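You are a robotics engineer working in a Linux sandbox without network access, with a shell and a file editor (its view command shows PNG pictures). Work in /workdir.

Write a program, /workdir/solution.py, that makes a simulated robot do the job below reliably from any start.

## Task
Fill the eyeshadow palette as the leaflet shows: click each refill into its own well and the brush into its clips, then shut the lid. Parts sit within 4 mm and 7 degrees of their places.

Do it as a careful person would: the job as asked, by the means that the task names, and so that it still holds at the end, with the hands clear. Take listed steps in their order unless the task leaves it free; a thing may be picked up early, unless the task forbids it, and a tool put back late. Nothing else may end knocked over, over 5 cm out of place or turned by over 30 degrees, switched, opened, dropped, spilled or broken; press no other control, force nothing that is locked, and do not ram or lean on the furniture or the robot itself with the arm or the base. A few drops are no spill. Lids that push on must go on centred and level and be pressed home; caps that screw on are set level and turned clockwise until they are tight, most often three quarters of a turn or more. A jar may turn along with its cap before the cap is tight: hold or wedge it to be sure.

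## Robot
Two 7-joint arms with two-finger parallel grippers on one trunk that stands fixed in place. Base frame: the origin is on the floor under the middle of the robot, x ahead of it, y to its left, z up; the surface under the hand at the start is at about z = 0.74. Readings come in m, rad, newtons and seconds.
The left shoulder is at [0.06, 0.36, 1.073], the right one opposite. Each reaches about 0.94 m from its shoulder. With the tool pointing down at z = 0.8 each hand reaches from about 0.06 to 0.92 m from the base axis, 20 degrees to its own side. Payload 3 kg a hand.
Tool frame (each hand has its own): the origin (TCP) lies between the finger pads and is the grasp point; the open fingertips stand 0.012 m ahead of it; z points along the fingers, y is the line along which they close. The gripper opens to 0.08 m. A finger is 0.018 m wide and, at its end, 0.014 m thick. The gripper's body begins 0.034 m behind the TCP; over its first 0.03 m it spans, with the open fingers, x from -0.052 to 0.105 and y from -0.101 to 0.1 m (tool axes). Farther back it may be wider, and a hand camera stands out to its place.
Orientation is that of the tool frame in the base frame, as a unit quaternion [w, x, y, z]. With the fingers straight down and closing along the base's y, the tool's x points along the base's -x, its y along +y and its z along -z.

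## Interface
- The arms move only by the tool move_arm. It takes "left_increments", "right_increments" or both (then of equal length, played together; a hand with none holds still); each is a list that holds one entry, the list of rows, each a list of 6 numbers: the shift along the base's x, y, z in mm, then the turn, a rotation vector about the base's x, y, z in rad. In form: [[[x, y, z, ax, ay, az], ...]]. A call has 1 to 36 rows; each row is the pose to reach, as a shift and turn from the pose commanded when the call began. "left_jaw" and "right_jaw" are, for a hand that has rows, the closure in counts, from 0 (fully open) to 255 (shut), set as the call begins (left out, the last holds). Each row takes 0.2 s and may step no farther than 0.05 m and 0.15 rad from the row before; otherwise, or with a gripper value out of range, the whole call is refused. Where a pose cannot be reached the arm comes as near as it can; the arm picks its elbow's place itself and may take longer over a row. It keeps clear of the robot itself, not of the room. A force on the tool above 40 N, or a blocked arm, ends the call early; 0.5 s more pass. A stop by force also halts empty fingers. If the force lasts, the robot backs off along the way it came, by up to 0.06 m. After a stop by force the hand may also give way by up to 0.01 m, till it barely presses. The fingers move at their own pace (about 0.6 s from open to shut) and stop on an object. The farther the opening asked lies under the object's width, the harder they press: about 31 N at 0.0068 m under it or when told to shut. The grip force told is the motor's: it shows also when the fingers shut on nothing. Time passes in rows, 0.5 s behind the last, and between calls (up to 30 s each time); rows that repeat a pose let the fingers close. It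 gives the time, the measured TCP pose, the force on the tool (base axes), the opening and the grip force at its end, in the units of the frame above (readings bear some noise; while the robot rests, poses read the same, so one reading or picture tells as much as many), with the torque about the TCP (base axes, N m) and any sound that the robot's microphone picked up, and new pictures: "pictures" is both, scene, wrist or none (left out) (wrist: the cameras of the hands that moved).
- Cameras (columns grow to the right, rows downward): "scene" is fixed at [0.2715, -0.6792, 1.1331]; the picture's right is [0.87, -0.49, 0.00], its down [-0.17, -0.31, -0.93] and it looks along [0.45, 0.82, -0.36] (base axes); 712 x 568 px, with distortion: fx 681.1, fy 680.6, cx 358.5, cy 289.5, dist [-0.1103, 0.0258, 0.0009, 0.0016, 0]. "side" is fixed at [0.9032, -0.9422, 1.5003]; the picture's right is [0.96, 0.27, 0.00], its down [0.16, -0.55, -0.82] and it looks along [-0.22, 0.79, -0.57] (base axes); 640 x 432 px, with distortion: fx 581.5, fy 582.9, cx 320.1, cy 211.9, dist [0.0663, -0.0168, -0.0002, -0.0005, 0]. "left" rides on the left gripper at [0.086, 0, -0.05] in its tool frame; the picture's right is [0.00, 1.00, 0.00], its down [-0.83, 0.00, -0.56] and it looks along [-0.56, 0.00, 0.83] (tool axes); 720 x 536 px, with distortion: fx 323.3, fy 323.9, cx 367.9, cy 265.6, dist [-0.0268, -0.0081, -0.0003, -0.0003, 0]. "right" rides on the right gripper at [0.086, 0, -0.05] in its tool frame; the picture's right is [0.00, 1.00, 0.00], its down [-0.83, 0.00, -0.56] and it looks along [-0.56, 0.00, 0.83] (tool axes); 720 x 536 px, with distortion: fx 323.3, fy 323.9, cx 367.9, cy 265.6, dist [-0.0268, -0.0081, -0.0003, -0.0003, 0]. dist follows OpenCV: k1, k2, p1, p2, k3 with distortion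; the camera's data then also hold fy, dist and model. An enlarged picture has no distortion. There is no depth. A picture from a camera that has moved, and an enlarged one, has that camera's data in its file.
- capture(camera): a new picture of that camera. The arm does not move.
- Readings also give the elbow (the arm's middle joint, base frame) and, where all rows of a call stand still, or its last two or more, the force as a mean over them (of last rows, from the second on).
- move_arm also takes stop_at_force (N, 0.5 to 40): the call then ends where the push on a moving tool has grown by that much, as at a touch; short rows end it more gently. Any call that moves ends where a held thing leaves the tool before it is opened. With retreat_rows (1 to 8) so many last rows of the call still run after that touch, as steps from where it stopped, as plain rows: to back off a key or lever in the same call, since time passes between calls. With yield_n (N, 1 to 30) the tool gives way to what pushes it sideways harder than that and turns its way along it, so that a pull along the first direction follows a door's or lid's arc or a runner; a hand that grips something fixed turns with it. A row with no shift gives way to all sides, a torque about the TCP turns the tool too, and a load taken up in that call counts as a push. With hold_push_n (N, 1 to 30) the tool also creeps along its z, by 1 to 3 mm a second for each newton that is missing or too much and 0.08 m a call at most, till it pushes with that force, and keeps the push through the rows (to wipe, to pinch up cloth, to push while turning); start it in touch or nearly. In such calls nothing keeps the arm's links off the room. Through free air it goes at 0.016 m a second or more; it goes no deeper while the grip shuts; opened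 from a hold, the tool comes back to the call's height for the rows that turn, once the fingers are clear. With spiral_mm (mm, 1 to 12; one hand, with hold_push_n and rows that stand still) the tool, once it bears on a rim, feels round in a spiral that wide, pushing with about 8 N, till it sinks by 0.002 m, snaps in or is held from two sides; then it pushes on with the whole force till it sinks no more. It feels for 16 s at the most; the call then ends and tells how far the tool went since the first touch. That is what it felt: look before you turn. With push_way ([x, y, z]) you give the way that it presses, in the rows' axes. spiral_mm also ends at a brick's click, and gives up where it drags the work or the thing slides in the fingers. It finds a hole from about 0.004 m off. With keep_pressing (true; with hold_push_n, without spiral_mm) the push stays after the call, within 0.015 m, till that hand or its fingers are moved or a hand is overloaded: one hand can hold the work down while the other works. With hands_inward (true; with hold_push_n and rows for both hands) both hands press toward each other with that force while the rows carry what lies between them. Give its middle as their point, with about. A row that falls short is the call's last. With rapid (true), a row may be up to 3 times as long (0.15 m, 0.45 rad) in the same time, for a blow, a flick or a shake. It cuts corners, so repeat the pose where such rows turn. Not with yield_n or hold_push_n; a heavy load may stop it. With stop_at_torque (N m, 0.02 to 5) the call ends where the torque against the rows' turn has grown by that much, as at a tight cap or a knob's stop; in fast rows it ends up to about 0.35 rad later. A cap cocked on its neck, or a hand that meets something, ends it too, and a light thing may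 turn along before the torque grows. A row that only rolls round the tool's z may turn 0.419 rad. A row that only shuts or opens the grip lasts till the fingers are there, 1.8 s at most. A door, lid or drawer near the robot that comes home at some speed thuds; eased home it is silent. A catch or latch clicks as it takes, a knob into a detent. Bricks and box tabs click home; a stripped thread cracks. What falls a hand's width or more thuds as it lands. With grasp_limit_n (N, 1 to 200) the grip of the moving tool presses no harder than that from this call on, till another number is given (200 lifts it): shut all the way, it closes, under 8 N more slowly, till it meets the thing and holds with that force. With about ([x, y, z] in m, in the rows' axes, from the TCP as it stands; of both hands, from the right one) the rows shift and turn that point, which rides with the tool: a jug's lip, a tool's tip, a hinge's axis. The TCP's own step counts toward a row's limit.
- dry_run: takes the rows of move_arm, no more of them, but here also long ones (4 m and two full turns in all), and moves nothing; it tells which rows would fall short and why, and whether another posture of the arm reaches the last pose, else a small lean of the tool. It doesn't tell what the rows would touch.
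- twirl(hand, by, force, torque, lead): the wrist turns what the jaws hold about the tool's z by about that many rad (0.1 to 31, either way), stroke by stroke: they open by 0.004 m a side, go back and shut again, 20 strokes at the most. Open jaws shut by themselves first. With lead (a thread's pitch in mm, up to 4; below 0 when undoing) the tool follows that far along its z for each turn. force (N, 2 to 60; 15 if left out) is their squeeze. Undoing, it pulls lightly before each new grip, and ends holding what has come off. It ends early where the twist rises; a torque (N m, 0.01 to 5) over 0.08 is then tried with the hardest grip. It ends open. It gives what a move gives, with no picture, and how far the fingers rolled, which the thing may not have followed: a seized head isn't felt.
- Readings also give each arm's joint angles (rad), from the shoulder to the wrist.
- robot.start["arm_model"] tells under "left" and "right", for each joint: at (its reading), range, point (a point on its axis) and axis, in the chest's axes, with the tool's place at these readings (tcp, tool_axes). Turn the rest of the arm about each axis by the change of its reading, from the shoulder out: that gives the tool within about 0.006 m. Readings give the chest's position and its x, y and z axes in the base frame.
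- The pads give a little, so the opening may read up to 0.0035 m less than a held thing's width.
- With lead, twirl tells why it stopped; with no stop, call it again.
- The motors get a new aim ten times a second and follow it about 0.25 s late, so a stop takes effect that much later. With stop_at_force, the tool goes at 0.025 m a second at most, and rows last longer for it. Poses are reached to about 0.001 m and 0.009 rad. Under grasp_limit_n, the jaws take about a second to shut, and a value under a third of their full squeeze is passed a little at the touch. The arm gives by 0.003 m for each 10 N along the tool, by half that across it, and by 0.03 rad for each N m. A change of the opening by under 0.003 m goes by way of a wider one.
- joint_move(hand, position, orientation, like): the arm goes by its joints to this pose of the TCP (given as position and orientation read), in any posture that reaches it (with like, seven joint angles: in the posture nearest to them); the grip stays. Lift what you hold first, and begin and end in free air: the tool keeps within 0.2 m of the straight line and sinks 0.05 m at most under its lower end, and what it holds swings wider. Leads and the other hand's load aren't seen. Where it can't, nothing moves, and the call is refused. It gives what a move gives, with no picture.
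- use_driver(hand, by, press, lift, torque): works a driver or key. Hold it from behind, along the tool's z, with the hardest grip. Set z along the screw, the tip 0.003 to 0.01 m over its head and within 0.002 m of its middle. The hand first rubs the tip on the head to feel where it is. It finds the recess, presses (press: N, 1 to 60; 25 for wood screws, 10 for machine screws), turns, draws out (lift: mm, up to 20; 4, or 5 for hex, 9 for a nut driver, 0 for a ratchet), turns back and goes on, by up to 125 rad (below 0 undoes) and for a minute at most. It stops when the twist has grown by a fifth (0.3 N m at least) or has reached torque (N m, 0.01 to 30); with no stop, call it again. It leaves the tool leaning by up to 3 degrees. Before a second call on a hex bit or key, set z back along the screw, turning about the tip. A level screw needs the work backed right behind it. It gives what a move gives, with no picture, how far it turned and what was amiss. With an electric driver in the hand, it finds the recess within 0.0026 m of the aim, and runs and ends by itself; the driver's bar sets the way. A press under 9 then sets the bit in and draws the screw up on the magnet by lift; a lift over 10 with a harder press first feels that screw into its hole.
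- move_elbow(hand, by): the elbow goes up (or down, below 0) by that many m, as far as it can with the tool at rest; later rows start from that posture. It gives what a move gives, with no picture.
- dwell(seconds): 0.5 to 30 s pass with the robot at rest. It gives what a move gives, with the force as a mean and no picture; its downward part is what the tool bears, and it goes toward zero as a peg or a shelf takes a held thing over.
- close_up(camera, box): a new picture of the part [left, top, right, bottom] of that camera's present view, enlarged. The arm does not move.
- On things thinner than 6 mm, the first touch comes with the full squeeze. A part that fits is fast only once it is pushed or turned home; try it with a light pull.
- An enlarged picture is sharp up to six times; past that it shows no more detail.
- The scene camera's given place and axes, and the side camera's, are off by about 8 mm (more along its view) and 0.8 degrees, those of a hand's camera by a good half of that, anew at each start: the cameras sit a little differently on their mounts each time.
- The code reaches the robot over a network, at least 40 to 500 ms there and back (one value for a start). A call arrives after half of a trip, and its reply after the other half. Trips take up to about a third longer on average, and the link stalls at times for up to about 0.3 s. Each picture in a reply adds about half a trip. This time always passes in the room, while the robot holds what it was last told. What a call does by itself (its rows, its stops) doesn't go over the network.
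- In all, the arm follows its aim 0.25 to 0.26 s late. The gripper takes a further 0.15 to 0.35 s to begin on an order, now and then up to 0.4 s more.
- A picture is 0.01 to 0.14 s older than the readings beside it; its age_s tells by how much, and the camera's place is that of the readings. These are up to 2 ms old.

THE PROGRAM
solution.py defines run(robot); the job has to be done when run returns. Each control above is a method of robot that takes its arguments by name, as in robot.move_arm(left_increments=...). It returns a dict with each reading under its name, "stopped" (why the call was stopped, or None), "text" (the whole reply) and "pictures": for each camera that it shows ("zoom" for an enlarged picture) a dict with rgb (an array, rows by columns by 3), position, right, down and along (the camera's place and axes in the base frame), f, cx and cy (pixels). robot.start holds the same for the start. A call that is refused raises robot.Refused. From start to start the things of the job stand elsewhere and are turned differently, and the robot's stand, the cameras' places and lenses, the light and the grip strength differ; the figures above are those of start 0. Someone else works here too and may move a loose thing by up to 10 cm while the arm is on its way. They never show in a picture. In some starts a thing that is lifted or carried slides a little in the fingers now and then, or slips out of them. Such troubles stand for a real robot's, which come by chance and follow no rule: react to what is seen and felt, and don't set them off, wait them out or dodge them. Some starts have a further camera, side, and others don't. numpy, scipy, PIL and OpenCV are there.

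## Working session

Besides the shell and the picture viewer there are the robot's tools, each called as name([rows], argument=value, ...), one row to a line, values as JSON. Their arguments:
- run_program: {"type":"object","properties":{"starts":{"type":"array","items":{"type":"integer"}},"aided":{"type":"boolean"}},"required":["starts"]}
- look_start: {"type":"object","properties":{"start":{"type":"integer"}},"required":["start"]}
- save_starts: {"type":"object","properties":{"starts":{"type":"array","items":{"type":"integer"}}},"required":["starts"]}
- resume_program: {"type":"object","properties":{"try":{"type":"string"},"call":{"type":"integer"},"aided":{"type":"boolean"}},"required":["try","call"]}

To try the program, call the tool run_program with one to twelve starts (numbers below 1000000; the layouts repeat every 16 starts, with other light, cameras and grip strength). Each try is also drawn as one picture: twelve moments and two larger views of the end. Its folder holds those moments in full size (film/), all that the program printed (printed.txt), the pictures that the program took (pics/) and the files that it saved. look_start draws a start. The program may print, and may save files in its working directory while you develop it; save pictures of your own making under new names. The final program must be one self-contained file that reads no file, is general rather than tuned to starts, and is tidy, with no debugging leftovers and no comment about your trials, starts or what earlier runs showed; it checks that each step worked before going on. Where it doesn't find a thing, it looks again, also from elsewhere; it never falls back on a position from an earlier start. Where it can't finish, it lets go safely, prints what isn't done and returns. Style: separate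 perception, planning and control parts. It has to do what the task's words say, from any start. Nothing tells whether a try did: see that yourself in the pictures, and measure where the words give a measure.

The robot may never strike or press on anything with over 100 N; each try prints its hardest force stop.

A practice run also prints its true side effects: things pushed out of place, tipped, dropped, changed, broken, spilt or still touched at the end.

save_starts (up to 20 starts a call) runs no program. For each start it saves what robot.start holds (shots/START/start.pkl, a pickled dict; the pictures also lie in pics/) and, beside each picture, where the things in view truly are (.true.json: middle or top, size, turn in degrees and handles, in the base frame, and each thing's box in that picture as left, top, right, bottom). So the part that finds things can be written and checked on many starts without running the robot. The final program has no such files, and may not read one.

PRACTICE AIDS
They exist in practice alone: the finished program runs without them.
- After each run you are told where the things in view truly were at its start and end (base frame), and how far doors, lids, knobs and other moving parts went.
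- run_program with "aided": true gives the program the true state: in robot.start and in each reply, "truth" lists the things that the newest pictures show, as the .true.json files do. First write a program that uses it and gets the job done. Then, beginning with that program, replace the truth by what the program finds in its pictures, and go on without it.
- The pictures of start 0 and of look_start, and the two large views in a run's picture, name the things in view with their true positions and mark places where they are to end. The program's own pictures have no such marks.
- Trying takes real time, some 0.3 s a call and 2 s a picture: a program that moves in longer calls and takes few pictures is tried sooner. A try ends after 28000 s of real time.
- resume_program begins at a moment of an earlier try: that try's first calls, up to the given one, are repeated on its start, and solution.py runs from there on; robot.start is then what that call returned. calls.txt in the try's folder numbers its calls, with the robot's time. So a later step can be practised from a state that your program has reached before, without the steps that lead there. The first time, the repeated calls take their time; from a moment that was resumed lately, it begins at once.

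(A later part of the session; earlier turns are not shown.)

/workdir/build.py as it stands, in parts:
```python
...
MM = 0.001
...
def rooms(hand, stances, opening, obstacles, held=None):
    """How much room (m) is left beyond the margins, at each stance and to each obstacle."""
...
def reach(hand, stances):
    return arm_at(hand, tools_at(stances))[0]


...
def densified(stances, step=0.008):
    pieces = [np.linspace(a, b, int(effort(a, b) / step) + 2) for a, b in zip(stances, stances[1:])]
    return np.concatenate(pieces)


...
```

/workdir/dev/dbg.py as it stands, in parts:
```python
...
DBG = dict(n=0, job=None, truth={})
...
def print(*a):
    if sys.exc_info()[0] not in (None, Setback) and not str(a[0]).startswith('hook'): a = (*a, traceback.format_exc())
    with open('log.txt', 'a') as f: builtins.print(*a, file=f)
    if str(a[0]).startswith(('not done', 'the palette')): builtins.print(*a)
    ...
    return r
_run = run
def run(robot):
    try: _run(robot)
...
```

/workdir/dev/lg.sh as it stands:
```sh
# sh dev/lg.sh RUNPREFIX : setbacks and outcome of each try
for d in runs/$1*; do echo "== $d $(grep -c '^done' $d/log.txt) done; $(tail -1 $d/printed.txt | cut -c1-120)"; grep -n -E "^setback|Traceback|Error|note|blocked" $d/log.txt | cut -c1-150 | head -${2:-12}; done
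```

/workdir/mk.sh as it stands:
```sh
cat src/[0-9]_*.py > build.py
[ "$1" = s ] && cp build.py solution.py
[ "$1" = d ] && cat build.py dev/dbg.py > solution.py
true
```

```bash
cd /workdir; for d in runs/030_start31 runs/028_start76; do echo == $d; sed -n '/pick.*brush/,/done: putting in the brush/p' $d/log.txt | cut -c1-170; done; echo; for d in runs/02[68]_* runs/030*; do echo $d $(sed -n '/pick.*brush/,/done: putting in the brush/p' $d/log.txt | grep -E "before press|  press" | cut -c1-70 | tr '\n' ' '); done
```

```text
== runs/030_start31
 pick 263 brush right grip[11.  0.  9.] p-0.0 [ 0.68 -0.25  0.76  0.    0.   -0.58] 0.95
   twist 267 arm left [ 0.32 -0.96 -0.5   2.82 -0.29  1.03 -0.8 ] [0.38 0.4  1.08] [-0.14  0.46  1.31]
  watch 271 197 0.66 False
  unload False [0.08] 0.2
  held w 0.0096 [ 668.1 -242.   752.9] tilt 0.2 yaw 148
STRESS near brush [0.   0.02]
setback: the case is no longer where it was
 lay 279 7
  unload True [2.63, 0] 0.3
 examine 292 brush 1 [511.6   0.7 744.5] tilt 0.4 yaw 30 [0.511, 0.0, 0.745]
 pick 305 brush left grip[0. 0. 9.] p-0.0 [ 0.51  0.    0.75 -0.01 -0.    0.53] 0.67
  unload False [0.04] 0.0
  held w 0.0097 [512.1   0.6 744.6] tilt 0.6 yaw 30
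  aim 315 grip[-3.6 -0.2  8.6] p0.6 miss [ 3.42  0.71 20.73] [-0.1 -1.1  0.3] drop 6.5
  aim 318 grip[-3.9 -0.5  8.5] p0.8 miss [0.37 0.27 1.22] [ 0.1 -0.4  0.2] drop 6.5
  aim 320 grip[-3.9 -0.6  8.5] p0.9 miss [-0.57  0.4   0.34] [ 0.2  0.2 -0.3] drop 6.5
  unload True [-0.37] -0.1
  before press [ 5.12  0.48 -0.27] 0.3
  press True 0.7786 [0.5, 0.0, 0.2]
  dragged [4.88 1.55 0.   0.   0.   0.  ] [719.3   41.6  778.5    3.7    2.51 264.84] [-0.7, -0.7, 3.2] t: 653.1 left_position: [0.7193, 0.0416, 0.7785] left_orientation:
  press True 0.7785 [-0.2, -0.5, 0.4]
  press True 0.7786 [0.4, 0.1, 1.5]
setback: the brush did not snap in
 examine 336 brush 1 [716.1  40.  761.3] tilt 0.4 yaw -163 [0.716, 0.041, 0.761]
  before press [ 3.63  0.67 -0.13] 0.6
  press True 0.7786 [0.2, 0.6, 0.3]
   call 340 move_arm None ['heard: snap']
  dragged [3.46 1.1  0.   0.   0.   0.  ] [  719.8     39.7    779.       4.25     1.41 -1573.63] [-2.2, 0.5, 2.6] t: 677.2 left_position: [0.7198, 0.0397, 0.779] left_or
  press True 0.779 [-0.2, 0.2, 0.3]
done: putting in the brush
== runs/028_start76
 pick 233 brush left grip[0. 0. 9.] p-0.0 [ 0.55 -0.15  0.76  0.03 -0.05 -2.55] 0.57
  watch 238 0 0.0 False
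  held w 0.0098 [ 546.4 -149.6  746.3] tilt 2.8 yaw 34
  aim 247 grip[-2.4  0.1  8.8] p-0.1 miss [ 2.94  1.01 20.92] [-0.2  0.2 -0.4] drop 6.5
  aim 250 grip[-1.7 -0.   8.8] p-0.2 miss [-0.18 -0.84  1.06] [-0.2  0.3  0.2] drop 6.5
  aim 252 grip[-1.3  0.6  8.8] p-0.1 miss [-0.12  0.55 -0.49] [ 0.1 -0.2  0. ] drop 6.5
  before press [ 2.12 -0.22 -0.07] 0.3
  press True 0.7785 [0.6, -0.3, -0.1]
  press True 0.7784 [0.2, 0.8, -0.1]
setback: the brush did not snap in
 examine 265 brush 1 [614.6 241.3 761. ] tilt 0.3 yaw 21 
  before press [ 2.73 -0.04 -0.29] 0.5
  press True 0.7787 [-0.5, -0.4, 1.0]
   call 269 move_arm None ['heard: snap']
  dragged [-2.54 -0.99  0.01  0.    0.    0.  ] [  611.7    240.7    778.8      0.85     4.39 -1309.81] [-2.0, 0.5, 4.1] t: 497.8 left_position: [0.6117, 0.2407, 0.7788] 
  press True 0.7788 [-1.1, -0.2, 0.3]
done: putting in the brush

runs/026_start64 before press [ 2.22 -0.36 -0.13] 0.3 press True 0.7788 [-0.1, 0.3, 0.0]
runs/026_start65 before press [ 1.73 -0.07 -0.05] 0.2 press True 0.7788 [-0.8, 0.5, 0.2]
runs/026_start66 before press [ 0.72 -0.62 -0.11] 0.2 press True 0.7789 [0.7, 0.1, -0.1]
runs/026_start67 before press [ 0.23 -0.25 0.05] 0.3 press True 0.779 [0.6, 0.4, 0.0]
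runs/026_start68 before press [ 0.47 0.61 -0. ] 0.1 press True 0.7789 [0.3, 1.0, 0.1]
runs/026_start69 before press [ 0.26 0.07 -0.01] 0.1 press True 0.7789 [-0.7, 0.0, 1.9]
runs/026_start70 before press [ 0.05 0.25 -0. ] 0.1 press True 0.7789 [-0.1, 0.2, 0.5]
runs/026_start71 before press [ 0.95 -0.13 -0.02] 0.1 press True 0.7789 [-0.5, 0.4, 0.4]
runs/028_start72 before press [-2.54 0.1 -0.14] 0.6 press True 0.7789 [0.3, -1.0, 0.3] press True 0.7787 [-0.5, -0.1, 0.4]
runs/028_start73 before press [-0.77 0.11 -0.07] 0.3 press True 0.7788 [0.1, 1.1, 1.5]
runs/028_start74 before press [ 0.44 0.29 -0.03] 0.2 press True 0.779 [0.0, -0.2, -0.2]
runs/028_start75 before press [ 0.79 -0.21 0.08] 0.1 press True 0.779 [0.4, 0.9, 1.6]
runs/028_start76 before press [ 2.12 -0.22 -0.07] 0.3 press True 0.7785 [0.6, -0.3, -0.1] press True 0.7784 [0.2, 0.8, -0.1] before press [ 2.73 -0.04 -0.29] 0.5 press True 0.7787 [-0.5, -0.4, 1.0] press True 0.7788 [-1.1, -0.2, 0.3]
runs/028_start77 before press [2.05 0.19 0.15] 0.2 press True 0.7791 [-0.6, -0.1, 0.5]
runs/028_start78 before press [0.25 0.16 0.05] 0.6 press True 0.7788 [-0.8, -0.6, 1.3]
runs/028_start79 before press [ 1.41 -0.33 0.07] 0.1 press True 0.7789 [-0.7, 0.5, 1.8]
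runs/030_start16 before press [ 0.55 0.03 -0.07] 0.2 press True 0.7788 [0.2, -0.3, 0.3]
runs/030_start17 before press [ 0.79 -0.4 0. ] 0.2 press True 0.7787 [-0.2, 0.2, -0.1]
runs/030_start20 before press [-1.25 0.58 -0.13] 0.3 press True 0.7789 [-0.9, 0.6, 0.7]
runs/030_start23 before press [ 0.44 0.21 -0.05] 0.2 press True 0.7788 [0.3, 0.7, -0.3]
runs/030_start25 before press [-0.76 -0.48 -0.06] 0.1 press True 0.7787 [-0.8, 0.5, 0.8]
runs/030_start31 before press [ 5.12 0.48 -0.27] 0.3 press True 0.7786 [0.5, 0.0, 0.2] press True 0.7785 [-0.2, -0.5, 0.4] press True 0.7786 [0.4, 0.1, 1.5] before press [ 3.63 0.67 -0.13] 0.6 press True 0.7786 [0.2, 0.6, 0.3] press True 0.779 [-0.2, 0.2, 0.3]
```

```bash
cd /workdir; python3 - <<'E'
s=open('dev/dbg.py').read()
s=s.replace("_run = run\n","""_pp = plan_path
def plan_path(hand, start, goal, opening, obstacles, held=None):
    p = _pp(hand, start, goal, opening, obstacles, held)
    ends = np.array([start, goal]); r = rooms(hand, ends, opening, obstacles, held)
    if p is None or r.min() < -MM or reach(hand, ends).min() < 0:
        print('   tight', DBG['n'], hand, p and len(p), (r.min(1) * 1000).round(1), r.argmin(1), len(obstacles), (reach(hand, ends) * 1000).round(1),
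              p and (rooms(hand, densified([start] + p), opening, obstacles, held).min() * 1000).round(1))
    return p
_run = run
""")
open('dev/dbg.py','w').write(s)
E
sh mk.sh d
```

```text
(no output)
```

run_program(starts=[88,96,97,98,99,100,101,102,103,104])

```text
start 88: the program ran to its end; ended at 689 s after 312 calls; force stops 0; side effects: none; picture: runs/037_start88/film.png
truly, at the start (base frame, m): palette case middle [0.68, 0.078, 0.751], turned 99.0 degrees; cream eyeshadow refill middle [0.732, 0.424, 0.756], turned 73.0 degrees; pink eyeshadow refill middle [0.751, -0.191, 0.753], turned -90.0 degrees; purple eyeshadow refill middle [0.565, 0.336, 0.747], turned -77.0 degrees; orange eyeshadow refill middle [0.757, 0.261, 0.756], turned 127.0 degrees; brown eyeshadow refill middle [0.561, 0.155, 0.747], turned -113.0 degrees; teal eyeshadow refill middle [0.61, -0.064, 0.753], turned 83.0 degrees; eyeshadow brush middle [0.591, -0.203, 0.754], turned -14.0 degrees; brush board middle [0.672, -0.152, 0.75], turned -104.0 degrees; palette lid middle [0.574, 0.06, 0.797], turned to 125.0 degrees (shut 0.0, open 125.0); refill board middle [0.696, 0.327, 0.744], turned -90.0 degrees
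truly, at the end (base frame, m): palette case middle [0.68, 0.078, 0.751], turned 99.0 degrees; cream eyeshadow refill middle [0.655, 0.029, 0.756], turned 9.0 degrees; pink eyeshadow refill middle [0.648, 0.072, 0.756], turned -81.0 degrees; purple eyeshadow refill middle [0.641, 0.116, 0.756], turned -80.0 degrees; orange eyeshadow refill middle [0.702, 0.037, 0.756], turned 99.0 degrees; brown eyeshadow refill middle [0.695, 0.08, 0.756], turned -80.0 degrees; teal eyeshadow refill middle [0.688, 0.123, 0.756], turned -81.0 degrees; eyeshadow brush middle [0.725, 0.085, 0.761], turned -81.0 degrees; brush board middle [0.672, -0.152, 0.75], turned -104.0 degrees; refill board middle [0.696, 0.324, 0.744], turned -89.0 degrees; palette lid middle [0.681, 0.078, 0.767], turned to -0.0 degrees (shut 0.0, open 125.0)
truly, parts that move: palette lid turns from 0 (shut) to 125 (open) degrees: 125 at the start, -0 to 125 on the way, -0 at the end
the palette is filled and shut

start 96: the program ran to its end; ended at 521 s after 265 calls; force stops 0; side effects: none; picture: runs/037_start96/film.png
truly, at the start (base frame, m): palette case middle [0.621, -0.036, 0.751], turned 126.0 degrees; cream eyeshadow refill middle [0.626, 0.088, 0.747], turned -5.0 degrees; pink eyeshadow refill middle [0.807, -0.014, 0.747], turned 12.0 degrees; purple eyeshadow refill middle [0.782, 0.054, 0.747], turned -84.0 degrees; orange eyeshadow refill middle [0.757, 0.114, 0.747], turned -42.0 degrees; brown eyeshadow refill middle [0.731, 0.217, 0.752], turned -86.0 degrees; teal eyeshadow refill middle [0.745, -0.242, 0.756], turned -48.0 degrees; eyeshadow brush middle [0.673, -0.238, 0.754], turned -46.0 degrees; refill board middle [0.637, 0.234, 0.744], turned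 -119.0 degrees; brush board middle [0.67, -0.301, 0.75], turned -119.0 degrees; palette lid middle [0.534, -0.1, 0.797], turned to 125.0 degrees (shut 0.0, open 125.0); palette leaflet middle [0.968, -0.03, 0.873], turned -90.0 degrees
truly, at the end (base frame, m): palette case middle [0.621, -0.036, 0.751], turned 126.0 degrees; cream eyeshadow refill middle [0.62, -0.091, 0.756], turned 126.0 degrees; pink eyeshadow refill middle [0.594, -0.056, 0.756], turned -144.0 degrees; purple eyeshadow refill middle [0.569, -0.02, 0.756], turned 126.0 degrees; orange eyeshadow refill middle [0.659, -0.063, 0.756], turned -54.0 degrees; brown eyeshadow refill middle [0.633, -0.027, 0.756], turned -54.0 degrees; teal eyeshadow refill middle [0.607, 0.008, 0.756], turned 37.0 degrees; eyeshadow brush middle [0.658, -0.01, 0.761], turned -53.0 degrees; refill board middle [0.637, 0.234, 0.744], turned -119.0 degrees; brush board middle [0.669, -0.302, 0.75], turned -119.0 degrees; palette lid middle [0.621, -0.036, 0.767], turned to -0.0 degrees (shut 0.0, open 125.0); palette leaflet middle [0.968, -0.03, 0.873], turned -90.0 degrees
truly, parts that move: palette lid turns from 0 (shut) to 125 (open) degrees: 125 at the start, -0 to 125 on the way, -0 at the end
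the palette is filled and shut

start 97: the program ran to its end; ended at 639 s after 284 calls; force stops 0; side effects: none; picture: runs/037_start97/film.png
truly, at the start (base frame, m): palette case middle [0.649, -0.025, 0.751], turned -90.0 degrees; cream eyeshadow refill middle [0.491, 0.053, 0.747], turned -9.0 degrees; pink eyeshadow refill middle [0.749, -0.155, 0.756], turned 42.0 degrees; purple eyeshadow refill middle [0.589, 0.224, 0.753], turned -6.0 degrees; orange eyeshadow refill middle [0.781, 0.357, 0.747], turned -99.0 degrees; brown eyeshadow refill middle [0.676, 0.388, 0.747], turned -176.0 degrees; teal eyeshadow refill middle [0.7, -0.274, 0.756], turned -63.0 degrees; eyeshadow brush middle [0.541, -0.209, 0.745], turned -49.0 degrees; brush board middle [0.691, -0.219, 0.75], turned -92.0 degrees; palette lid middle [0.756, -0.025, 0.797], turned to 125.0 degrees (shut 0.0, open 125.0); refill board middle [0.673, 0.255, 0.744], turned -90.0 degrees; palette leaflet middle [0.893, -0.029, 0.873], turned -87.0 degrees
truly, at the end (base frame, m): palette case middle [0.649, -0.025, 0.751], turned -90.0 degrees; cream eyeshadow refill middle [0.682, 0.019, 0.756], turned 1.0 degrees; pink eyeshadow refill middle [0.682, -0.025, 0.756], turned 0.0 degrees; purple eyeshadow refill middle [0.682, -0.069, 0.756], turned 0.0 degrees; orange eyeshadow refill middle [0.634, 0.019, 0.756], turned -90.0 degrees; brown eyeshadow refill middle [0.634, -0.025, 0.756], turned 180.0 degrees; teal eyeshadow refill middle [0.634, -0.069, 0.756], turned 0.0 degrees; eyeshadow brush middle [0.604, -0.025, 0.761], turned -90.0 degrees; brush board middle [0.691, -0.219, 0.75], turned -92.0 degrees; palette lid middle [0.648, -0.025, 0.767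], turned to -0.0 degrees (shut 0.0, open 125.0); refill board middle [0.673, 0.255, 0.744], turned -90.0 degrees; palette leaflet middle [0.893, -0.029, 0.873], turned -87.0 degrees
truly, parts that move: palette lid turns from 0 (shut) to 125 (open) degrees: 125 at the start, -0 to 125 on the way, -0 at the end
the palette is filled and shut

start 98: the program ran to its end; ended at 577 s after 307 calls; force stops 0; side effects: none; picture: runs/037_start98/film.png
truly, at the start (base frame, m): palette case middle [0.565, 0.132, 0.751], turned -42.0 degrees; cream eyeshadow refill middle [0.734, 0.131, 0.747], turned -56.0 degrees; pink eyeshadow refill middle [0.718, 0.047, 0.747], turned -42.0 degrees; purple eyeshadow refill middle [0.592, 0.361, 0.752], turned 91.0 degrees; orange eyeshadow refill middle [0.668, 0.433, 0.756], turned 2.0 degrees; brown eyeshadow refill middle [0.581, 0.435, 0.752], turned 103.0 degrees; teal eyeshadow refill middle [0.751, -0.205, 0.756], turned -26.0 degrees; eyeshadow brush middle [0.553, -0.12, 0.745], turned -125.0 degrees; palette lid middle [0.637, 0.212, 0.797], turned to 125.0 degrees (shut 0.0, open 125.0); refill board middle [0.679, 0.391, 0.744], turned -79.0 degrees; brush board middle [0.707, -0.111, 0.75], turned -95.0 degrees; palette leaflet middle [0.91, 0.104, 0.873], turned -88.0 degrees
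truly, at the end (base frame, m): palette case middle [0.565, 0.133, 0.751], turned -42.0 degrees; cream eyeshadow refill middle [0.555, 0.187, 0.756], turned -43.0 degrees; pink eyeshadow refill middle [0.588, 0.157, 0.756], turned -41.0 degrees; purple eyeshadow refill middle [0.62, 0.128, 0.756], turned -132.0 degrees; orange eyeshadow refill middle [0.523, 0.151, 0.756], turned -42.0 degrees; brown eyeshadow refill middle [0.555, 0.122, 0.756], turned 138.0 degrees; teal eyeshadow refill middle [0.588, 0.092, 0.756], turned -42.0 degrees; eyeshadow brush middle [0.535, 0.1, 0.761], turned -42.0 degrees; refill board middle [0.679, 0.391, 0.744], turned -79.0 degrees; palette lid middle [0.565, 0.133, 0.767], turned to -0.0 degrees (shut 0.0, open 125.0); brush board middle [0.707, -0.111, 0.75], turned -95.0 degrees; palette leaflet middle [0.91, 0.104, 0.873], turned -88.0 degrees
truly, parts that move: palette lid turns from 0 (shut) to 125 (open) degrees: 125 at the start, -0 to 125 on the way, -0 at the end
the palette is filled and shut

start 99: the program ran to its end; ended at 741 s after 356 calls; force stops 0; side effects: none; picture: runs/037_start99/film.png
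truly, at the start (base frame, m): palette case middle [0.603, 0.156, 0.751], turned -91.0 degrees; cream eyeshadow refill middle [0.568, 0.272, 0.747], turned 159.0 degrees; pink eyeshadow refill middle [0.826, -0.161, 0.747], turned -101.0 degrees; purple eyeshadow refill middle [0.657, 0.537, 0.747], turned -17.0 degrees; orange eyeshadow refill middle [0.657, 0.28, 0.747], turned -116.0 degrees; brown eyeshadow refill middle [0.913, 0.4, 0.747], turned -93.0 degrees; teal eyeshadow refill middle [0.664, -0.057, 0.756], turned -88.0 degrees; eyeshadow brush middle [0.73, 0.074, 0.745], turned 178.0 degrees; palette lid middle [0.711, 0.154, 0.797], turned to 125.0 degrees (shut 0.0, open 125.0); refill board middle [0.673, 0.405, 0.744], turned -90.0 degrees; brush board middle [0.661, -0.045, 0.75], turned -99.0 degrees; palette leaflet middle [0.914, 0.144, 0.873], turned -90.0 degrees
truly, at the end (base frame, m): palette case middle [0.603, 0.156, 0.751], turned -91.0 degrees; cream eyeshadow refill middle [0.637, 0.2, 0.756], turned 178.0 degrees; pink eyeshadow refill middle [0.636, 0.156, 0.756], turned 179.0 degrees; purple eyeshadow refill middle [0.635, 0.112, 0.756], turned -91.0 degrees; orange eyeshadow refill middle [0.589, 0.2, 0.756], turned -90.0 degrees; brown eyeshadow refill middle [0.588, 0.156, 0.756], turned -91.0 degrees; teal eyeshadow refill middle [0.587, 0.112, 0.756], turned -91.0 degrees; eyeshadow brush middle [0.558, 0.157, 0.761], turned -91.0 degrees; palette lid middle [0.603, 0.156, 0.767], turned to -0.0 degrees (shut 0.0, open 125.0); refill board middle [0.673, 0.405, 0.744], turned -90.0 degrees; brush board middle [0.661, -0.045, 0.75], turned -99.0 degrees; palette leaflet middle [0.914, 0.144, 0.873], turned -90.0 degrees
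truly, parts that move: palette lid turns from 0 (shut) to 125 (open) degrees: 125 at the start, -0 to 125 on the way, -0 at the end
the palette is filled and shut

start 100: the program ran to its end; ended at 540 s after 290 calls; force stops 0; side effects: none; picture: runs/037_start100/film.png
truly, at the start (base frame, m): palette case middle [0.679, 0.031, 0.751], turned 162.0 degrees; cream eyeshadow refill middle [0.773, 0.362, 0.752], turned 11.0 degrees; pink eyeshadow refill middle [0.551, -0.173, 0.747], turned -173.0 degrees; purple eyeshadow refill middle [0.511, 0.18, 0.747], turned -18.0 degrees; orange eyeshadow refill middle [0.516, 0.309, 0.747], turned -153.0 degrees; brown eyeshadow refill middle [0.648, 0.193, 0.756], turned -120.0 degrees; teal eyeshadow refill middle [0.73, -0.295, 0.756], turned 121.0 degrees; eyeshadow brush middle [0.772, -0.186, 0.745], turned 100.0 degrees; brush board middle [0.674, -0.212, 0.75], turned -94.0 degrees; palette lid middle [0.645, -0.071, 0.797], turned to 125.0 degrees (shut 0.0, open 125.0); refill board middle [0.689, 0.251, 0.744], turned -94.0 degrees; palette leaflet middle [0.911, 0.01, 0.873], turned -90.0 degrees
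truly, at the end (base frame, m): palette case middle [0.679, 0.031, 0.751], turned 162.0 degrees; cream eyeshadow refill middle [0.71, -0.014, 0.756], turned -18.0 degrees; pink eyeshadow refill middle [0.668, 0.0, 0.756], turned 162.0 degrees; purple eyeshadow refill middle [0.627, 0.014, 0.756], turned -18.0 degrees; orange eyeshadow refill middle [0.725, 0.032, 0.756], turned 162.0 degrees; brown eyeshadow refill middle [0.683, 0.046, 0.756], turned -109.0 degrees; teal eyeshadow refill middle [0.642, 0.059, 0.756], turned 162.0 degrees; eyeshadow brush middle [0.693, 0.074, 0.761], turned -18.0 degrees; brush board middle [0.674, -0.212, 0.75], turned -94.0 degrees; palette lid middle [0.679, 0.032, 0.767], turned to -0.0 degrees (shut 0.0, open 125.0); refill board middle [0.689, 0.251, 0.744], turned -94.0 degrees; palette leaflet middle [0.911, 0.01, 0.873], turned -90.0 degrees
truly, parts that move: palette lid turns from 0 (shut) to 125 (open) degrees: 125 at the start, -0 to 125 on the way, -0 at the end
the palette is filled and shut

start 101: the program ran to its end; ended at 538 s after 264 calls; force stops 0; side effects: none; picture: runs/037_start101/film.png
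truly, at the start (base frame, m): palette case middle [0.661, -0.056, 0.751], turned -82.0 degrees; cream eyeshadow refill middle [0.695, 0.189, 0.756], turned -74.0 degrees; pink eyeshadow refill middle [0.544, -0.307, 0.747], turned 83.0 degrees; purple eyeshadow refill middle [0.639, 0.073, 0.747], turned -9.0 degrees; orange eyeshadow refill middle [0.683, 0.336, 0.747], turned 109.0 degrees; brown eyeshadow refill middle [0.601, 0.215, 0.747], turned 96.0 degrees; teal eyeshadow refill middle [0.688, -0.398, 0.747], turned -22.0 degrees; eyeshadow brush middle [0.725, -0.286, 0.754], turned 4.0 degrees; brush board middle [0.663, -0.26, 0.75], turned -87.0 degrees; refill board middle [0.695, 0.211, 0.744], turned -87.0 degrees; palette lid middle [0.768, -0.041, 0.797], turned to 125.0 degrees (shut 0.0, open 125.0); palette leaflet middle [0.9, 0.064, 0.873], turned -91.0 degrees
truly, at the end (base frame, m): palette case middle [0.661, -0.056, 0.751], turned -81.0 degrees; cream eyeshadow refill middle [0.687, -0.007, 0.756], turned -81.0 degrees; pink eyeshadow refill middle [0.694, -0.051, 0.756], turned 99.0 degrees; purple eyeshadow refill middle [0.701, -0.094, 0.756], turned -81.0 degrees; orange eyeshadow refill middle [0.64, -0.015, 0.756], turned 100.0 degrees; brown eyeshadow refill middle [0.647, -0.058, 0.756], turned 99.0 degrees; teal eyeshadow refill middle [0.653, -0.102, 0.756], turned -81.0 degrees; eyeshadow brush middle [0.617, -0.063, 0.761], turned -81.0 degrees; brush board middle [0.663, -0.26, 0.75], turned -87.0 degrees; refill board middle [0.695, 0.211, 0.744], turned -87.0 degrees; palette lid middle [0.661, -0.056, 0.767], turned to -0.0 degrees (shut 0.0, open 125.0); palette leaflet middle [0.9, 0.064, 0.873], turned -91.0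 degrees
truly, parts that move: palette lid turns from 0 (shut) to 125 (open) degrees: 125 at the start, -0 to 125 on the way, -0 at the end
the palette is filled and shut

start 102: the program ran to its end; ended at 588 s after 256 calls; force stops 0; side effects: none; picture: runs/037_start102/film.png
truly, at the start (base frame, m): palette case middle [0.626, 0.08, 0.751], turned 103.0 degrees; cream eyeshadow refill middle [0.732, 0.277, 0.756], turned -36.0 degrees; pink eyeshadow refill middle [0.635, -0.244, 0.756], turned -96.0 degrees; purple eyeshadow refill middle [0.74, 0.039, 0.747], turned 178.0 degrees; orange eyeshadow refill middle [0.7, 0.212, 0.756], turned -34.0 degrees; brown eyeshadow refill middle [0.615, 0.259, 0.756], turned 100.0 degrees; teal eyeshadow refill middle [0.735, -0.114, 0.747], turned 89.0 degrees; eyeshadow brush middle [0.714, -0.044, 0.745], turned 9.0 degrees; brush board middle [0.585, -0.198, 0.75], turned -72.0 degrees; palette lid middle [0.521, 0.056, 0.797], turned to 125.0 degrees (shut 0.0, open 125.0); refill board middle [0.672, 0.306, 0.744], turned -84.0 degrees; palette leaflet middle [0.918, 0.063, 0.873], turned -90.0 degrees
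truly, at the end (base frame, m): palette case middle [0.626, 0.08, 0.751], turned 103.0 degrees; cream eyeshadow refill middle [0.604, 0.03, 0.756], turned -77.0 degrees; pink eyeshadow refill middle [0.594, 0.073, 0.756], turned -77.0 degrees; purple eyeshadow refill middle [0.584, 0.116, 0.756], turned -167.0 degrees; orange eyeshadow refill middle [0.65, 0.041, 0.756], turned -76.0 degrees; brown eyeshadow refill middle [0.641, 0.084, 0.756], turned 103.0 degrees; teal eyeshadow refill middle [0.631, 0.127, 0.756], turned 103.0 degrees; eyeshadow brush middle [0.67, 0.09, 0.761], turned -77.0 degrees; brush board middle [0.585, -0.198, 0.75], turned -72.0 degrees; palette lid middle [0.626, 0.08, 0.767], turned to -0.0 degrees (shut 0.0, open 125.0); refill board middle [0.672, 0.306, 0.744], turned -84.0 degrees; palette leaflet middle [0.918, 0.063, 0.873], turned -90.0 degrees
truly, parts that move: palette lid turns from 0 (shut) to 125 (open) degrees: 125 at the start, -0 to 125 on the way, -0 at the end
the palette is filled and shut

start 103: the program ran to its end; ended at 625 s after 325 calls; force stops 0; side effects: none; picture: runs/037_start103/film.png
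truly, at the start (base frame, m): palette case middle [0.631, 0.095, 0.751], turned 15.0 degrees; cream eyeshadow refill middle [0.539, 0.235, 0.747], turned -55.0 degrees; pink eyeshadow refill middle [0.729, -0.233, 0.747], turned 43.0 degrees; purple eyeshadow refill middle [0.758, 0.178, 0.747], turned 81.0 degrees; orange eyeshadow refill middle [0.654, 0.322, 0.756], turned -108.0 degrees; brown eyeshadow refill middle [0.82, 0.349, 0.747], turned -126.0 degrees; teal eyeshadow refill middle [0.736, -0.035, 0.747], turned -161.0 degrees; eyeshadow brush middle [0.574, -0.211, 0.754], turned -161.0 degrees; palette lid middle [0.603, 0.199, 0.797], turned to 125.0 degrees (shut 0.0, open 125.0); brush board middle [0.579, -0.139, 0.75], turned -74.0 degrees; refill board middle [0.675, 0.342, 0.744], turned -90.0 degrees
truly, at the end (base frame, m): palette case middle [0.629, 0.096, 0.751], turned 16.0 degrees; cream eyeshadow refill middle [0.578, 0.116, 0.756], turned 15.0 degrees; pink eyeshadow refill middle [0.621, 0.128, 0.756], turned 15.0 degrees; purple eyeshadow refill middle [0.663, 0.139, 0.756], turned 16.0 degrees; orange eyeshadow refill middle [0.591, 0.069, 0.756], turned -74.0 degrees; brown eyeshadow refill middle [0.634, 0.081, 0.756], turned -164.0 degrees; teal eyeshadow refill middle [0.676, 0.093, 0.756], turned -74.0 degrees; eyeshadow brush middle [0.642, 0.052, 0.761], turned -164.0 degrees; brush board middle [0.58, -0.139, 0.75], turned -74.0 degrees; palette lid middle [0.63, 0.095, 0.767], turned to -0.0 degrees (shut 0.0, open 125.0); refill board middle [0.675, 0.342, 0.744], turned -90.0 degrees
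truly, parts that move: palette lid turns from 0 (shut) to 125 (open) degrees: 125 at the start, -0 to 125 on the way, -0 at the end
the palette is filled and shut

start 104: the program ran to its end; ended at 566 s after 286 calls; force stops 0; side effects: none; picture: runs/037_start104/film.png
truly, at the start (base frame, m): palette case middle [0.68, 0.078, 0.751], turned 99.0 degrees; cream eyeshadow refill middle [0.732, 0.424, 0.756], turned 73.0 degrees; pink eyeshadow refill middle [0.751, -0.191, 0.753], turned -90.0 degrees; purple eyeshadow refill middle [0.565, 0.336, 0.747], turned -77.0 degrees; orange eyeshadow refill middle [0.757, 0.261, 0.756], turned 127.0 degrees; brown eyeshadow refill middle [0.561, 0.155, 0.747], turned -113.0 degrees; teal eyeshadow refill middle [0.61, -0.064, 0.753], turned 83.0 degrees; eyeshadow brush middle [0.591, -0.203, 0.754], turned -14.0 degrees; brush board middle [0.673, -0.151, 0.75], turned -104.0 degrees; palette lid middle [0.574, 0.06, 0.797], turned to 125.0 degrees (shut 0.0, open 125.0); refill board middle [0.695, 0.327, 0.744], turned -90.0 degrees
truly, at the end (base frame, m): palette case middle [0.68, 0.078, 0.751], turned 99.0 degrees; cream eyeshadow refill middle [0.655, 0.029, 0.756], turned 9.0 degrees; pink eyeshadow refill middle [0.648, 0.072, 0.756], turned -80.0 degrees; purple eyeshadow refill middle [0.64, 0.116, 0.756], turned -81.0 degrees; orange eyeshadow refill middle [0.702, 0.037, 0.756], turned 99.0 degrees; brown eyeshadow refill middle [0.695, 0.08, 0.756], turned -81.0 degrees; teal eyeshadow refill middle [0.688, 0.124, 0.756], turned -81.0 degrees; eyeshadow brush middle [0.725, 0.085, 0.761], turned -80.0 degrees; brush board middle [0.672, -0.152, 0.75], turned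 -104.0 degrees; refill board middle [0.695, 0.327, 0.744], turned -90.0 degrees; palette lid middle [0.681, 0.078, 0.767], turned to -0.0 degrees (shut 0.0, open 125.0)
truly, parts that move: palette lid turns from 0 (shut) to 125 (open) degrees: 125 at the start, -0 to 125 on the way, -0 at the end
the palette is filled and shut
```

```bash
cd /workdir; sh dev/lg.sh 037; grep -H -E "tight|met |thud|UNWIND" runs/037*/log.txt | cut -c6-170; grep -H "twist " runs/037*/log.txt | awk '{print $1}' | uniq -c
```

```text
== runs/037_start100 9 done; the palette is filled and shut
52:setback: the teal slipped out of the fingers
80:setback: the fingers missed the orange
== runs/037_start101 9 done; the palette is filled and shut
== runs/037_start102 9 done; the palette is filled and shut
== runs/037_start103 9 done; the palette is filled and shut
111:setback: the brush did not snap in
== runs/037_start104 9 done; the palette is filled and shut
== runs/037_start88 9 done; the palette is filled and shut
39:setback: the left arm was stopped: stopped in row 9 (left hand): the held thing left the tool; the commanded pose is now the measured one
== runs/037_start96 9 done; the palette is filled and shut
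== runs/037_start97 9 done; the palette is filled and shut
34:setback: the fingers missed the pink
51:setback: the fingers missed the cream
== runs/037_start98 9 done; the palette is filled and shut
== runs/037_start99 9 done; the palette is filled and shut
75:setback: the orange lies otherwise than expected
037_start100/log.txt:   call 145 move_arm None ['heard: thud']
      2 runs/037_start100/log.txt:
     13 runs/037_start101/log.txt:
      4 runs/037_start102/log.txt:
      4 runs/037_start103/log.txt:
      4 runs/037_start104/log.txt:
      4 runs/037_start88/log.txt:
      5 runs/037_start96/log.txt:
     20 runs/037_start97/log.txt:
     19 runs/037_start98/log.txt:
     24 runs/037_start99/log.txt:
```

```bash
cd /workdir; sed -n 1,360p src/1_perception.py
```

```text
# ======================================================================================
# Perception.  A thing is first spotted in views of the table warped as if seen from
# above; then its edges are fitted in enlarged pictures.
# ======================================================================================

# A tint is log(red / green), log(blue / green), log(green), against the white of the case.
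TINTS = {"purple": (0.24, 0.59, -1.1), "pink": (0.545, 0.23, -0.65), "cream": (0.025, -0.205, -0.3),
         "teal": (-0.93, 0.0, -0.6), "brown": (0.345, -0.275, -1.3), "orange": (0.54, -0.71, -0.9),
         "mat": (0.0, -0.01, -0.75)}
MAP_STEP = 2 * MM
MAP_X, MAP_Y = np.arange(0.33, 1.05, MAP_STEP), np.arange(-0.58, 0.68, MAP_STEP)

Edges = namedtuple("Edges", "points along outward response weight", defaults=[1.0])


class Camera:
    """What has been learnt of a hand's camera: how it sits on its mount, and its colour cast."""

    def __init__(self):
        self.mount = np.eye(4)
        self.white = np.zeros(3, np.float32)


class View:
    """A picture without distortion, with its camera and the boxes of the hand in front of it."""

    def __init__(self, picture, camera, hand_boxes):
        self.lens = np.array([[picture["f"], 0, picture["cx"]],
                              [0, picture.get("fy", picture["f"]), picture["cy"]], [0, 0, 1]])
        rgb = np.asarray(picture["rgb"])
        if picture.get("dist") is not None:
            rgb = cv2.undistort(rgb, self.lens, np.asarray(picture["dist"], float))
        logs = np.log(cv2.GaussianBlur(rgb.astype(np.float32), (0, 0), 0.7) + 3)
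        self.raw = np.dstack([logs[..., 0] - logs[..., 1], logs[..., 2] - logs[..., 1], logs[..., 1]])
        axes = np.array([picture["right"], picture["down"], picture["along"]]).T
        self.told = frame(picture["position"], Rotation.from_matrix(axes).as_matrix())
        self.camera, self.hand_boxes = camera, hand_boxes

    @property
    def pose(self):
        return self.told @ self.camera.mount

    @property
    def tints(self):
        return self.raw - self.camera.white

    def pixels(self, points_in_camera):
        scaled = points_in_camera @ self.lens.T
        return scaled[..., :2] / np.maximum(scaled[..., 2:], 1e-6)

    def project(self, points):
        return self.pixels(apply(inverse(self.pose), points))

    def pixels_per_metre(self, point):
        return self.lens[0, 0] / max(apply(inverse(self.pose), point)[2], 0.02)

    def covers(self, points):
        pixels = self.project(points)
        return ((pixels > 3) & (pixels < np.array(self.raw.shape[1::-1]) - 4)).all(-1)

    def shows(self, points, screens=()):
        return self.covers(points) & ~blocked(origin(self.pose), points, [*self.hand_boxes, *screens])

    def tints_at(self, points, screens=()):
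        """The tints at a grid of points; NaN where the view does not show them."""
        values = sample(self.tints, self.project(points))
        values[~self.shows(points, screens)] = np.nan
        return values


def sample(image, pixels):
    grid = pixels.astype(np.float32).reshape(-1, pixels.shape[-2], 2)
    values = cv2.remap(image, grid, None, cv2.INTER_LINEAR, borderMode=cv2.BORDER_REPLICATE)
    return values.reshape(pixels.shape[:-1] + image.shape[2:])


def tint_distance(tints, name):
    """How many usual spreads the tints lie from a thing's own."""
    own = np.array(TINTS[name], np.float32)
    spread = (np.array([0.03, 0.05, 0.45]) + np.array([0.09, 0.13, 0]) * np.abs(own)).astype(np.float32)
    return length((tints - own) / spread)


def likeness(tints, name):
    return np.exp(-0.5 * tint_distance(tints, name) ** 2)


def brightness(tints):
    return tints[..., 2]


def whiteness(tints):
    return 2 * tints[..., 1] - tints[..., 0] + tints[..., 2]


def warmth(tints):
    return tints[..., 0] - tints[..., 1]


def grid_on(pose, half, count=9):
    x, y = np.meshgrid(*(np.linspace(-h, h, count) for h in half[:2]))
    return apply(pose, np.dstack([x, y, 0 * x]))


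# ---- spotting ------------------------------------------------------------------------

class Overview:
    """Views of the table warped onto a level plane at about the height of the things on it."""

    def __init__(self, views, table, screens=()):
        self.views, self.table, self.screens = views, table, screens
        x, y = np.meshgrid(MAP_X, MAP_Y)
        points = np.dstack([x, y, np.full_like(x, table + 0.011)])
        self.layers = np.array([view.tints_at(points, screens) for view in views])

    def map(self, feature):
        """A feature of the tints, averaged over the views that show each place."""
        layers = feature(self.layers)
        shown = np.isfinite(layers).sum(0)
        merged = np.nansum(layers, 0) / np.maximum(shown, 1)
        merged[shown == 0] = np.median(merged[shown > 0])
        return merged.astype(np.float32)


def stencil(pattern, yaw, radius):
    """A pattern, given as a function of a thing's own x and y in mm, as a turned kernel."""
    steps = np.arange(-int(radius / MAP_STEP), int(radius / MAP_STEP) + 1) * MAP_STEP / MM
    x, y = np.meshgrid(steps, steps)
    cos, sin = np.cos(yaw), np.sin(yaw)
    return np.asarray(pattern(cos * x + sin * y, cos * y - sin * x), np.float32)


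def mean_under(image, pattern, yaw, radius):
    kernel = stencil(pattern, yaw, radius)
    return cv2.filter2D(image, -1, kernel / kernel.sum(), borderType=cv2.BORDER_REPLICATE)


def within(x, y, half_x, half_y):
    return (np.abs(x) < half_x) & (np.abs(y) < half_y)


def best_spots(score_at, yaws, height, count, apart, least):
    """The poses with the highest scores, given a map of scores for each yaw."""
    best = np.full((len(MAP_Y), len(MAP_X)), -np.inf)
    best_yaw = np.zeros_like(best)
    for yaw in yaws:
        score = score_at(yaw)
        best_yaw[score > best] = yaw
        best = np.maximum(best, score)
    spots = []
    while len(spots) < count and best.max() > least:
        row, column = np.unravel_index(best.argmax(), best.shape)
        spots.append(level(MAP_X[column], MAP_Y[row], height, best_yaw[row, column]))
        best[np.hypot(MAP_X - MAP_X[column], (MAP_Y - MAP_Y[row])[:, None]) < apart] = -np.inf
    return spots


def plate_contrast(image, yaw, half_x, half_y):
    """How much a rectangle stands out from its surroundings, mostly on its weakest side."""
    radius = np.hypot(half_x + 12, half_y + 12) * MM
    steps = []
    for sign in (-1, 1):
        for side in (lambda x, y, at: within(sign * x - half_x - at, y, 4, half_y),
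                     lambda x, y, at: within(x, sign * y - half_y - at, half_x, 4)):
            inner = stencil(lambda x, y: side(x, y, -5), yaw, radius)
            outer = stencil(lambda x, y: side(x, y, 5), yaw, radius)
            steps.append(cv2.filter2D(image, -1, inner / inner.sum() - outer / outer.sum()))
    return 0.7 * np.min(steps, 0) + 0.3 * np.mean(steps, 0)


def spot_case(overview):
    """Likely poses of the case, each of which may still be half a turn off."""
    image = overview.map(whiteness)
    return best_spots(lambda yaw: plate_contrast(image, yaw, *CASE_HALF / MM),
                      np.arange(0, 180, 5) * DEG, overview.table + CASE_HEIGHT, 3, 0.06, 0.1)


def spot_refill(overview, name):
    image = overview.map(lambda tints: likeness(tints, name))
    inner = mean_under(image, lambda x, y: np.hypot(x, y) < 13, 0, 0.04)
    around = mean_under(image, lambda x, y: np.abs(np.hypot(x, y) - 34) < 5, 0, 0.04)
    return best_spots(lambda _: inner - 1.5 * around, [0], overview.table + 0.01, 3, 0.04, 0.08)


def spot_brush(overview):
    """Likely poses of the brush: a dark bar with copper at both ends."""
    light = overview.map(brightness)
    red = overview.map(lambda tints: np.clip(tints[..., 0], 0, 0.35))

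    def score_at(yaw):
        def mean(image, x0, y0, half_x):
            return mean_under(image, lambda x, y: within(x - x0, y - y0, half_x, 3), yaw, 0.05)
        flanks = np.minimum(mean(light, 0, -12, 30), mean(light, 0, 12, 30))
        ends = np.minimum(mean(red, -40, 0, 7), mean(red, 40, 0, 7))
        return np.minimum(flanks - mean(light, 0, 0, 30), 4 * (ends - mean(red, 0, 0, 26)))

    return best_spots(score_at, np.arange(0, 180, 6) * DEG, overview.table + 0.01, 3, 0.05, 0.1)


# ---- fitting edges -------------------------------------------------------------------

def step_in(feature, inside):
    """The response to an edge inside which a feature is higher (inside = 1) or lower (-1)."""
    def response(profiles, _):
        values = np.exp(feature(profiles))
        return inside * (np.roll(values, 2, 1) - np.roll(values, -2, 1)) / values.mean(1, keepdims=True)
    return response


def any_step(profiles, steps_per_mm):
    """The response to an edge between any two tints."""
    reach = int(0.3 * steps_per_mm) + 1
    return length((np.roll(profiles, reach, 1) - np.roll(profiles, -reach, 1)) * [1, 1, 0.5])


def line_on(own):
    """The response to the first thin line of another colour, going outward over a ground of this tint."""
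    def response(profiles, steps_per_mm):
        hue, other = length((profiles - own)[..., :2]), length((profiles - own) * [1, 1, 0.25])
        lines = cv2.morphologyEx(other, cv2.MORPH_TOPHAT, np.ones((1, int(1.6 * steps_per_mm) | 1), np.uint8))
        lines = cv2.GaussianBlur(lines, (31, 1), 0.15 * steps_per_mm)
        inward = range(int(1.1 * steps_per_mm) + 1, int(2.4 * steps_per_mm) + 2)
        ground = np.mean([np.roll(hue, k, 1) for k in inward], 0) / (0.2 * length(own[:2]) + 0.02)
        earlier = np.max([np.roll(lines, k, 1) for k in inward], 0) / 0.02
        first = 0.17 * lines / (lines + 0.05) / (1 + ground ** 4 + earlier ** 4)
        return cv2.GaussianBlur(first, (31, 1), 0.25 * steps_per_mm)
    return response


def border_of(own):
    """The response to the border of a patch of this tint against any other colour."""
    def response(profiles, steps_per_mm):
        rgb = np.exp(profiles[..., 2:] + profiles * [1, 1, 0])
        steps = (np.roll(rgb, 2, 1) - np.roll(rgb, -2, 1)) / rgb.mean((1, 2), keepdims=True)
        other = length((profiles - own) * [1, 1, 0.08])
        near = range(2, int(steps_per_mm) + 3)
        inside, outside = (np.min([np.roll(other, side * k, 1) for k in near], 0) for side in (1, -1))
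        return length(steps - 0.7 * steps.mean(2, keepdims=True)) * np.clip(outside / (inside + 0.02) - 1, 0, 1)
    return response


def rectangle_edges(pose, half, response, count=9, share=0.8):
    outward = np.repeat([[1, 0, 0], [0, 1, 0], [-1, 0, 0], [0, -1, 0]], count, 0)
    along = np.cross(UP, outward)
    offsets = np.tile(np.linspace(-share, share, count), 4)[:, None]
    points = (outward + along * offsets) * np.array([half[0], half[1], 0])
    return placed_edges(pose, Edges(points, along, outward, response))


def some_edges(edges, keep):
    return edges._replace(points=edges.points[keep], along=edges.along[keep], outward=edges.outward[keep])


def placed_edges(pose, edges):
    axes = pose[:3, :3].T
    return edges._replace(points=apply(pose, edges.points), along=edges.along @ axes, outward=edges.outward @ axes)


def shown_edges(edges, view, pose, screens=()):
    return some_edges(edges, view.shows(apply(pose, edges.points), screens))


def find_marks(view, tints, in_camera, edges, reach):
    """Looks across each edge for its place in the picture: the model's points, the pixels found,
    the direction across the edge in weighted m per pixel, and whether there was a clear edge."""
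    points = apply(in_camera, edges.points)
    pixels = view.pixels(points)
    along = unit(view.pixels(apply(in_camera, edges.points + edges.along * 1e-4)) - pixels)
    across = along[:, ::-1] * [1, -1]
    outward = view.pixels(apply(in_camera, edges.points + edges.outward * 1e-4)) - pixels
    across *= np.where((across * outward).sum(1) < 0, -1, 1)[:, None]
    scale = view.lens[0, 0] / np.maximum(points[:, 2], 0.02)
    step = max(0.1 * MM, 0.6 / scale.mean())
    margin = int(2.4 * MM / step) + 4
    offsets = np.arange(-int(reach / step) - margin, int(reach / step) + margin + 1) * step
    line = pixels[:, None] + (across * scale[:, None])[:, None] * offsets[:, None]
    profiles = np.mean([sample(tints, line + (along * scale[:, None] * side * 3 * step)[:, None])
                        for side in range(-4, 5)], 0)
    response = edges.response(profiles, MM / step)[:, margin - 1:1 - margin]
    offsets = offsets[margin - 1:1 - margin]
    best = (response * (1 - 0.4 * (offsets / reach) ** 2))[:, 1:-1].argmax(1) + 1
    before, peak, after = (response[np.arange(len(best)), best + k] for k in (-1, 0, 1))
    fine = np.clip(0.5 * (before - after) / np.minimum(before - 2 * peak + after, -1e-9), -1, 1)
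    found = pixels + across * (scale * (offsets[best] + fine * step))[:, None]
    return edges.points, found, edges.weight * across / scale[:, None], peak > 0.035


def count_found(view, pose, edges):
    """How many points of the edges a view shows just where they should be."""
    if not len(edges.points):
        return 0
    points, found, across, clear = find_marks(view, view.tints, inverse(view.pose) @ pose, edges, MM)
    return (clear & (np.abs(((view.project(apply(pose, points)) - found) * across).sum(1)) < 0.23 * MM)).sum()


def fit_edges(views, in_camera, edges_in, spread, reaches, tolerance=0.3 * MM):
    """Finds the numbers x, each about 0 within its spread, for which a thing at in_camera(x, view)
    has the edges_in(x, view) where the views show them.  Also gives the share that agrees."""
    x, spread, agreeing = np.zeros(len(spread)), np.array(spread, float), 0.0
    tints = [view.tints for view in views]

    def misses(numbers):
        return np.concatenate([((view.pixels(apply(in_camera(numbers, view), points)) - found) * across).sum(1)
                               for view, (points, found, across, _) in marks])

    for reach in reaches:
        marks = [(view, find_marks(view, image, in_camera(x, view), edges, reach))
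                 for view, image in zip(views, tints) for edges in edges_in(x, view) if len(edges.points)]
        if not marks:
            return x, 0.0
        clear = np.concatenate([mark[3] for _, mark in marks])
        for softness in (reach, reach / 3, reach / 6):
            miss = misses(x)
            slope = np.array([misses(x + nudge) - miss for nudge in np.eye(len(x)) * 1e-6]).T / 1e-6
            weights = clear / (1 + (miss / softness) ** 2) ** 2 / max(tolerance, reach / 4) ** 2
            x = x - np.linalg.solve((slope.T * weights) @ slope + np.diag(spread ** -2),
                                    (slope.T * weights) @ miss + x / spread ** 2)
        agreeing = (clear & (np.abs(misses(x)) < tolerance)).sum() / max(len(clear), 12)
    return x, agreeing


def fit_pose(views, guess, edges_at, spread, reaches, tolerance=0.3 * MM):
    """fit_edges for a pose near a guess; the spread is in mm and degrees, in the thing's own axes."""
    x, agreeing = fit_edges(views, lambda x, view: inverse(view.pose) @ guess @ twist(x),
                            lambda x, view: edges_at(view, guess @ twist(x)),
                            np.array(spread) * np.repeat([MM, DEG], 3), np.array(reaches) * MM, tolerance)
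    return guess @ twist(x), agreeing


# ---- the refills ---------------------------------------------------------------------

RING_MARKS = 9


def ring_edges(eye, own):
    """The silver ring on a refill's top, but for a side that merges with the outline from this eye."""
    ring = rectangle_edges(shift(z=REFILL_HALF[2]), [RING_HALF] * 2, line_on(own), RING_MARKS, 0.85)
    sight = eye - ring.points
    return some_edges(ring, (sight[:, 2] > 0.01) & (sight[:, 2] > -0.8 * (sight * ring.outward).sum(1)))


def outline_edges(eye, response, weight=1.0):
    """The outline of a refill, a box with rounded edges, from an eye in its frame."""
    core, axes, marks = REFILL_HALF - REFILL_ROUNDING, np.eye(3), []
    for (i, j, k), a, b in itertools.product(((0, 1, 2), (1, 2, 0), (2, 0, 1)), (-1, 1), (-1, 1)):
        if (a * eye[j] > core[j]) != (b * eye[k] > core[k]):
            middle = a * core[j] * axes[j] + b * core[k] * axes[k]
            outward = unit(np.cross(axes[i], eye - middle))
            outward *= np.sign(outward @ middle)
            marks += [(middle + REFILL_ROUNDING * outward + share * core[i] * axes[i], axes[i], outward)
                      for share in np.linspace(-0.8, 0.8, 2 if i == 2 else 4)]
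    return Edges(*np.array(marks).transpose(1, 0, 2), response, weight)


def corners_of(outline):
    """The four corners of an outline that is about a quadrilateral, clockwise in the picture."""
    first = outline[length(outline - outline.mean(0)).argmax()]
    third = outline[length(outline - first).argmax()]
```

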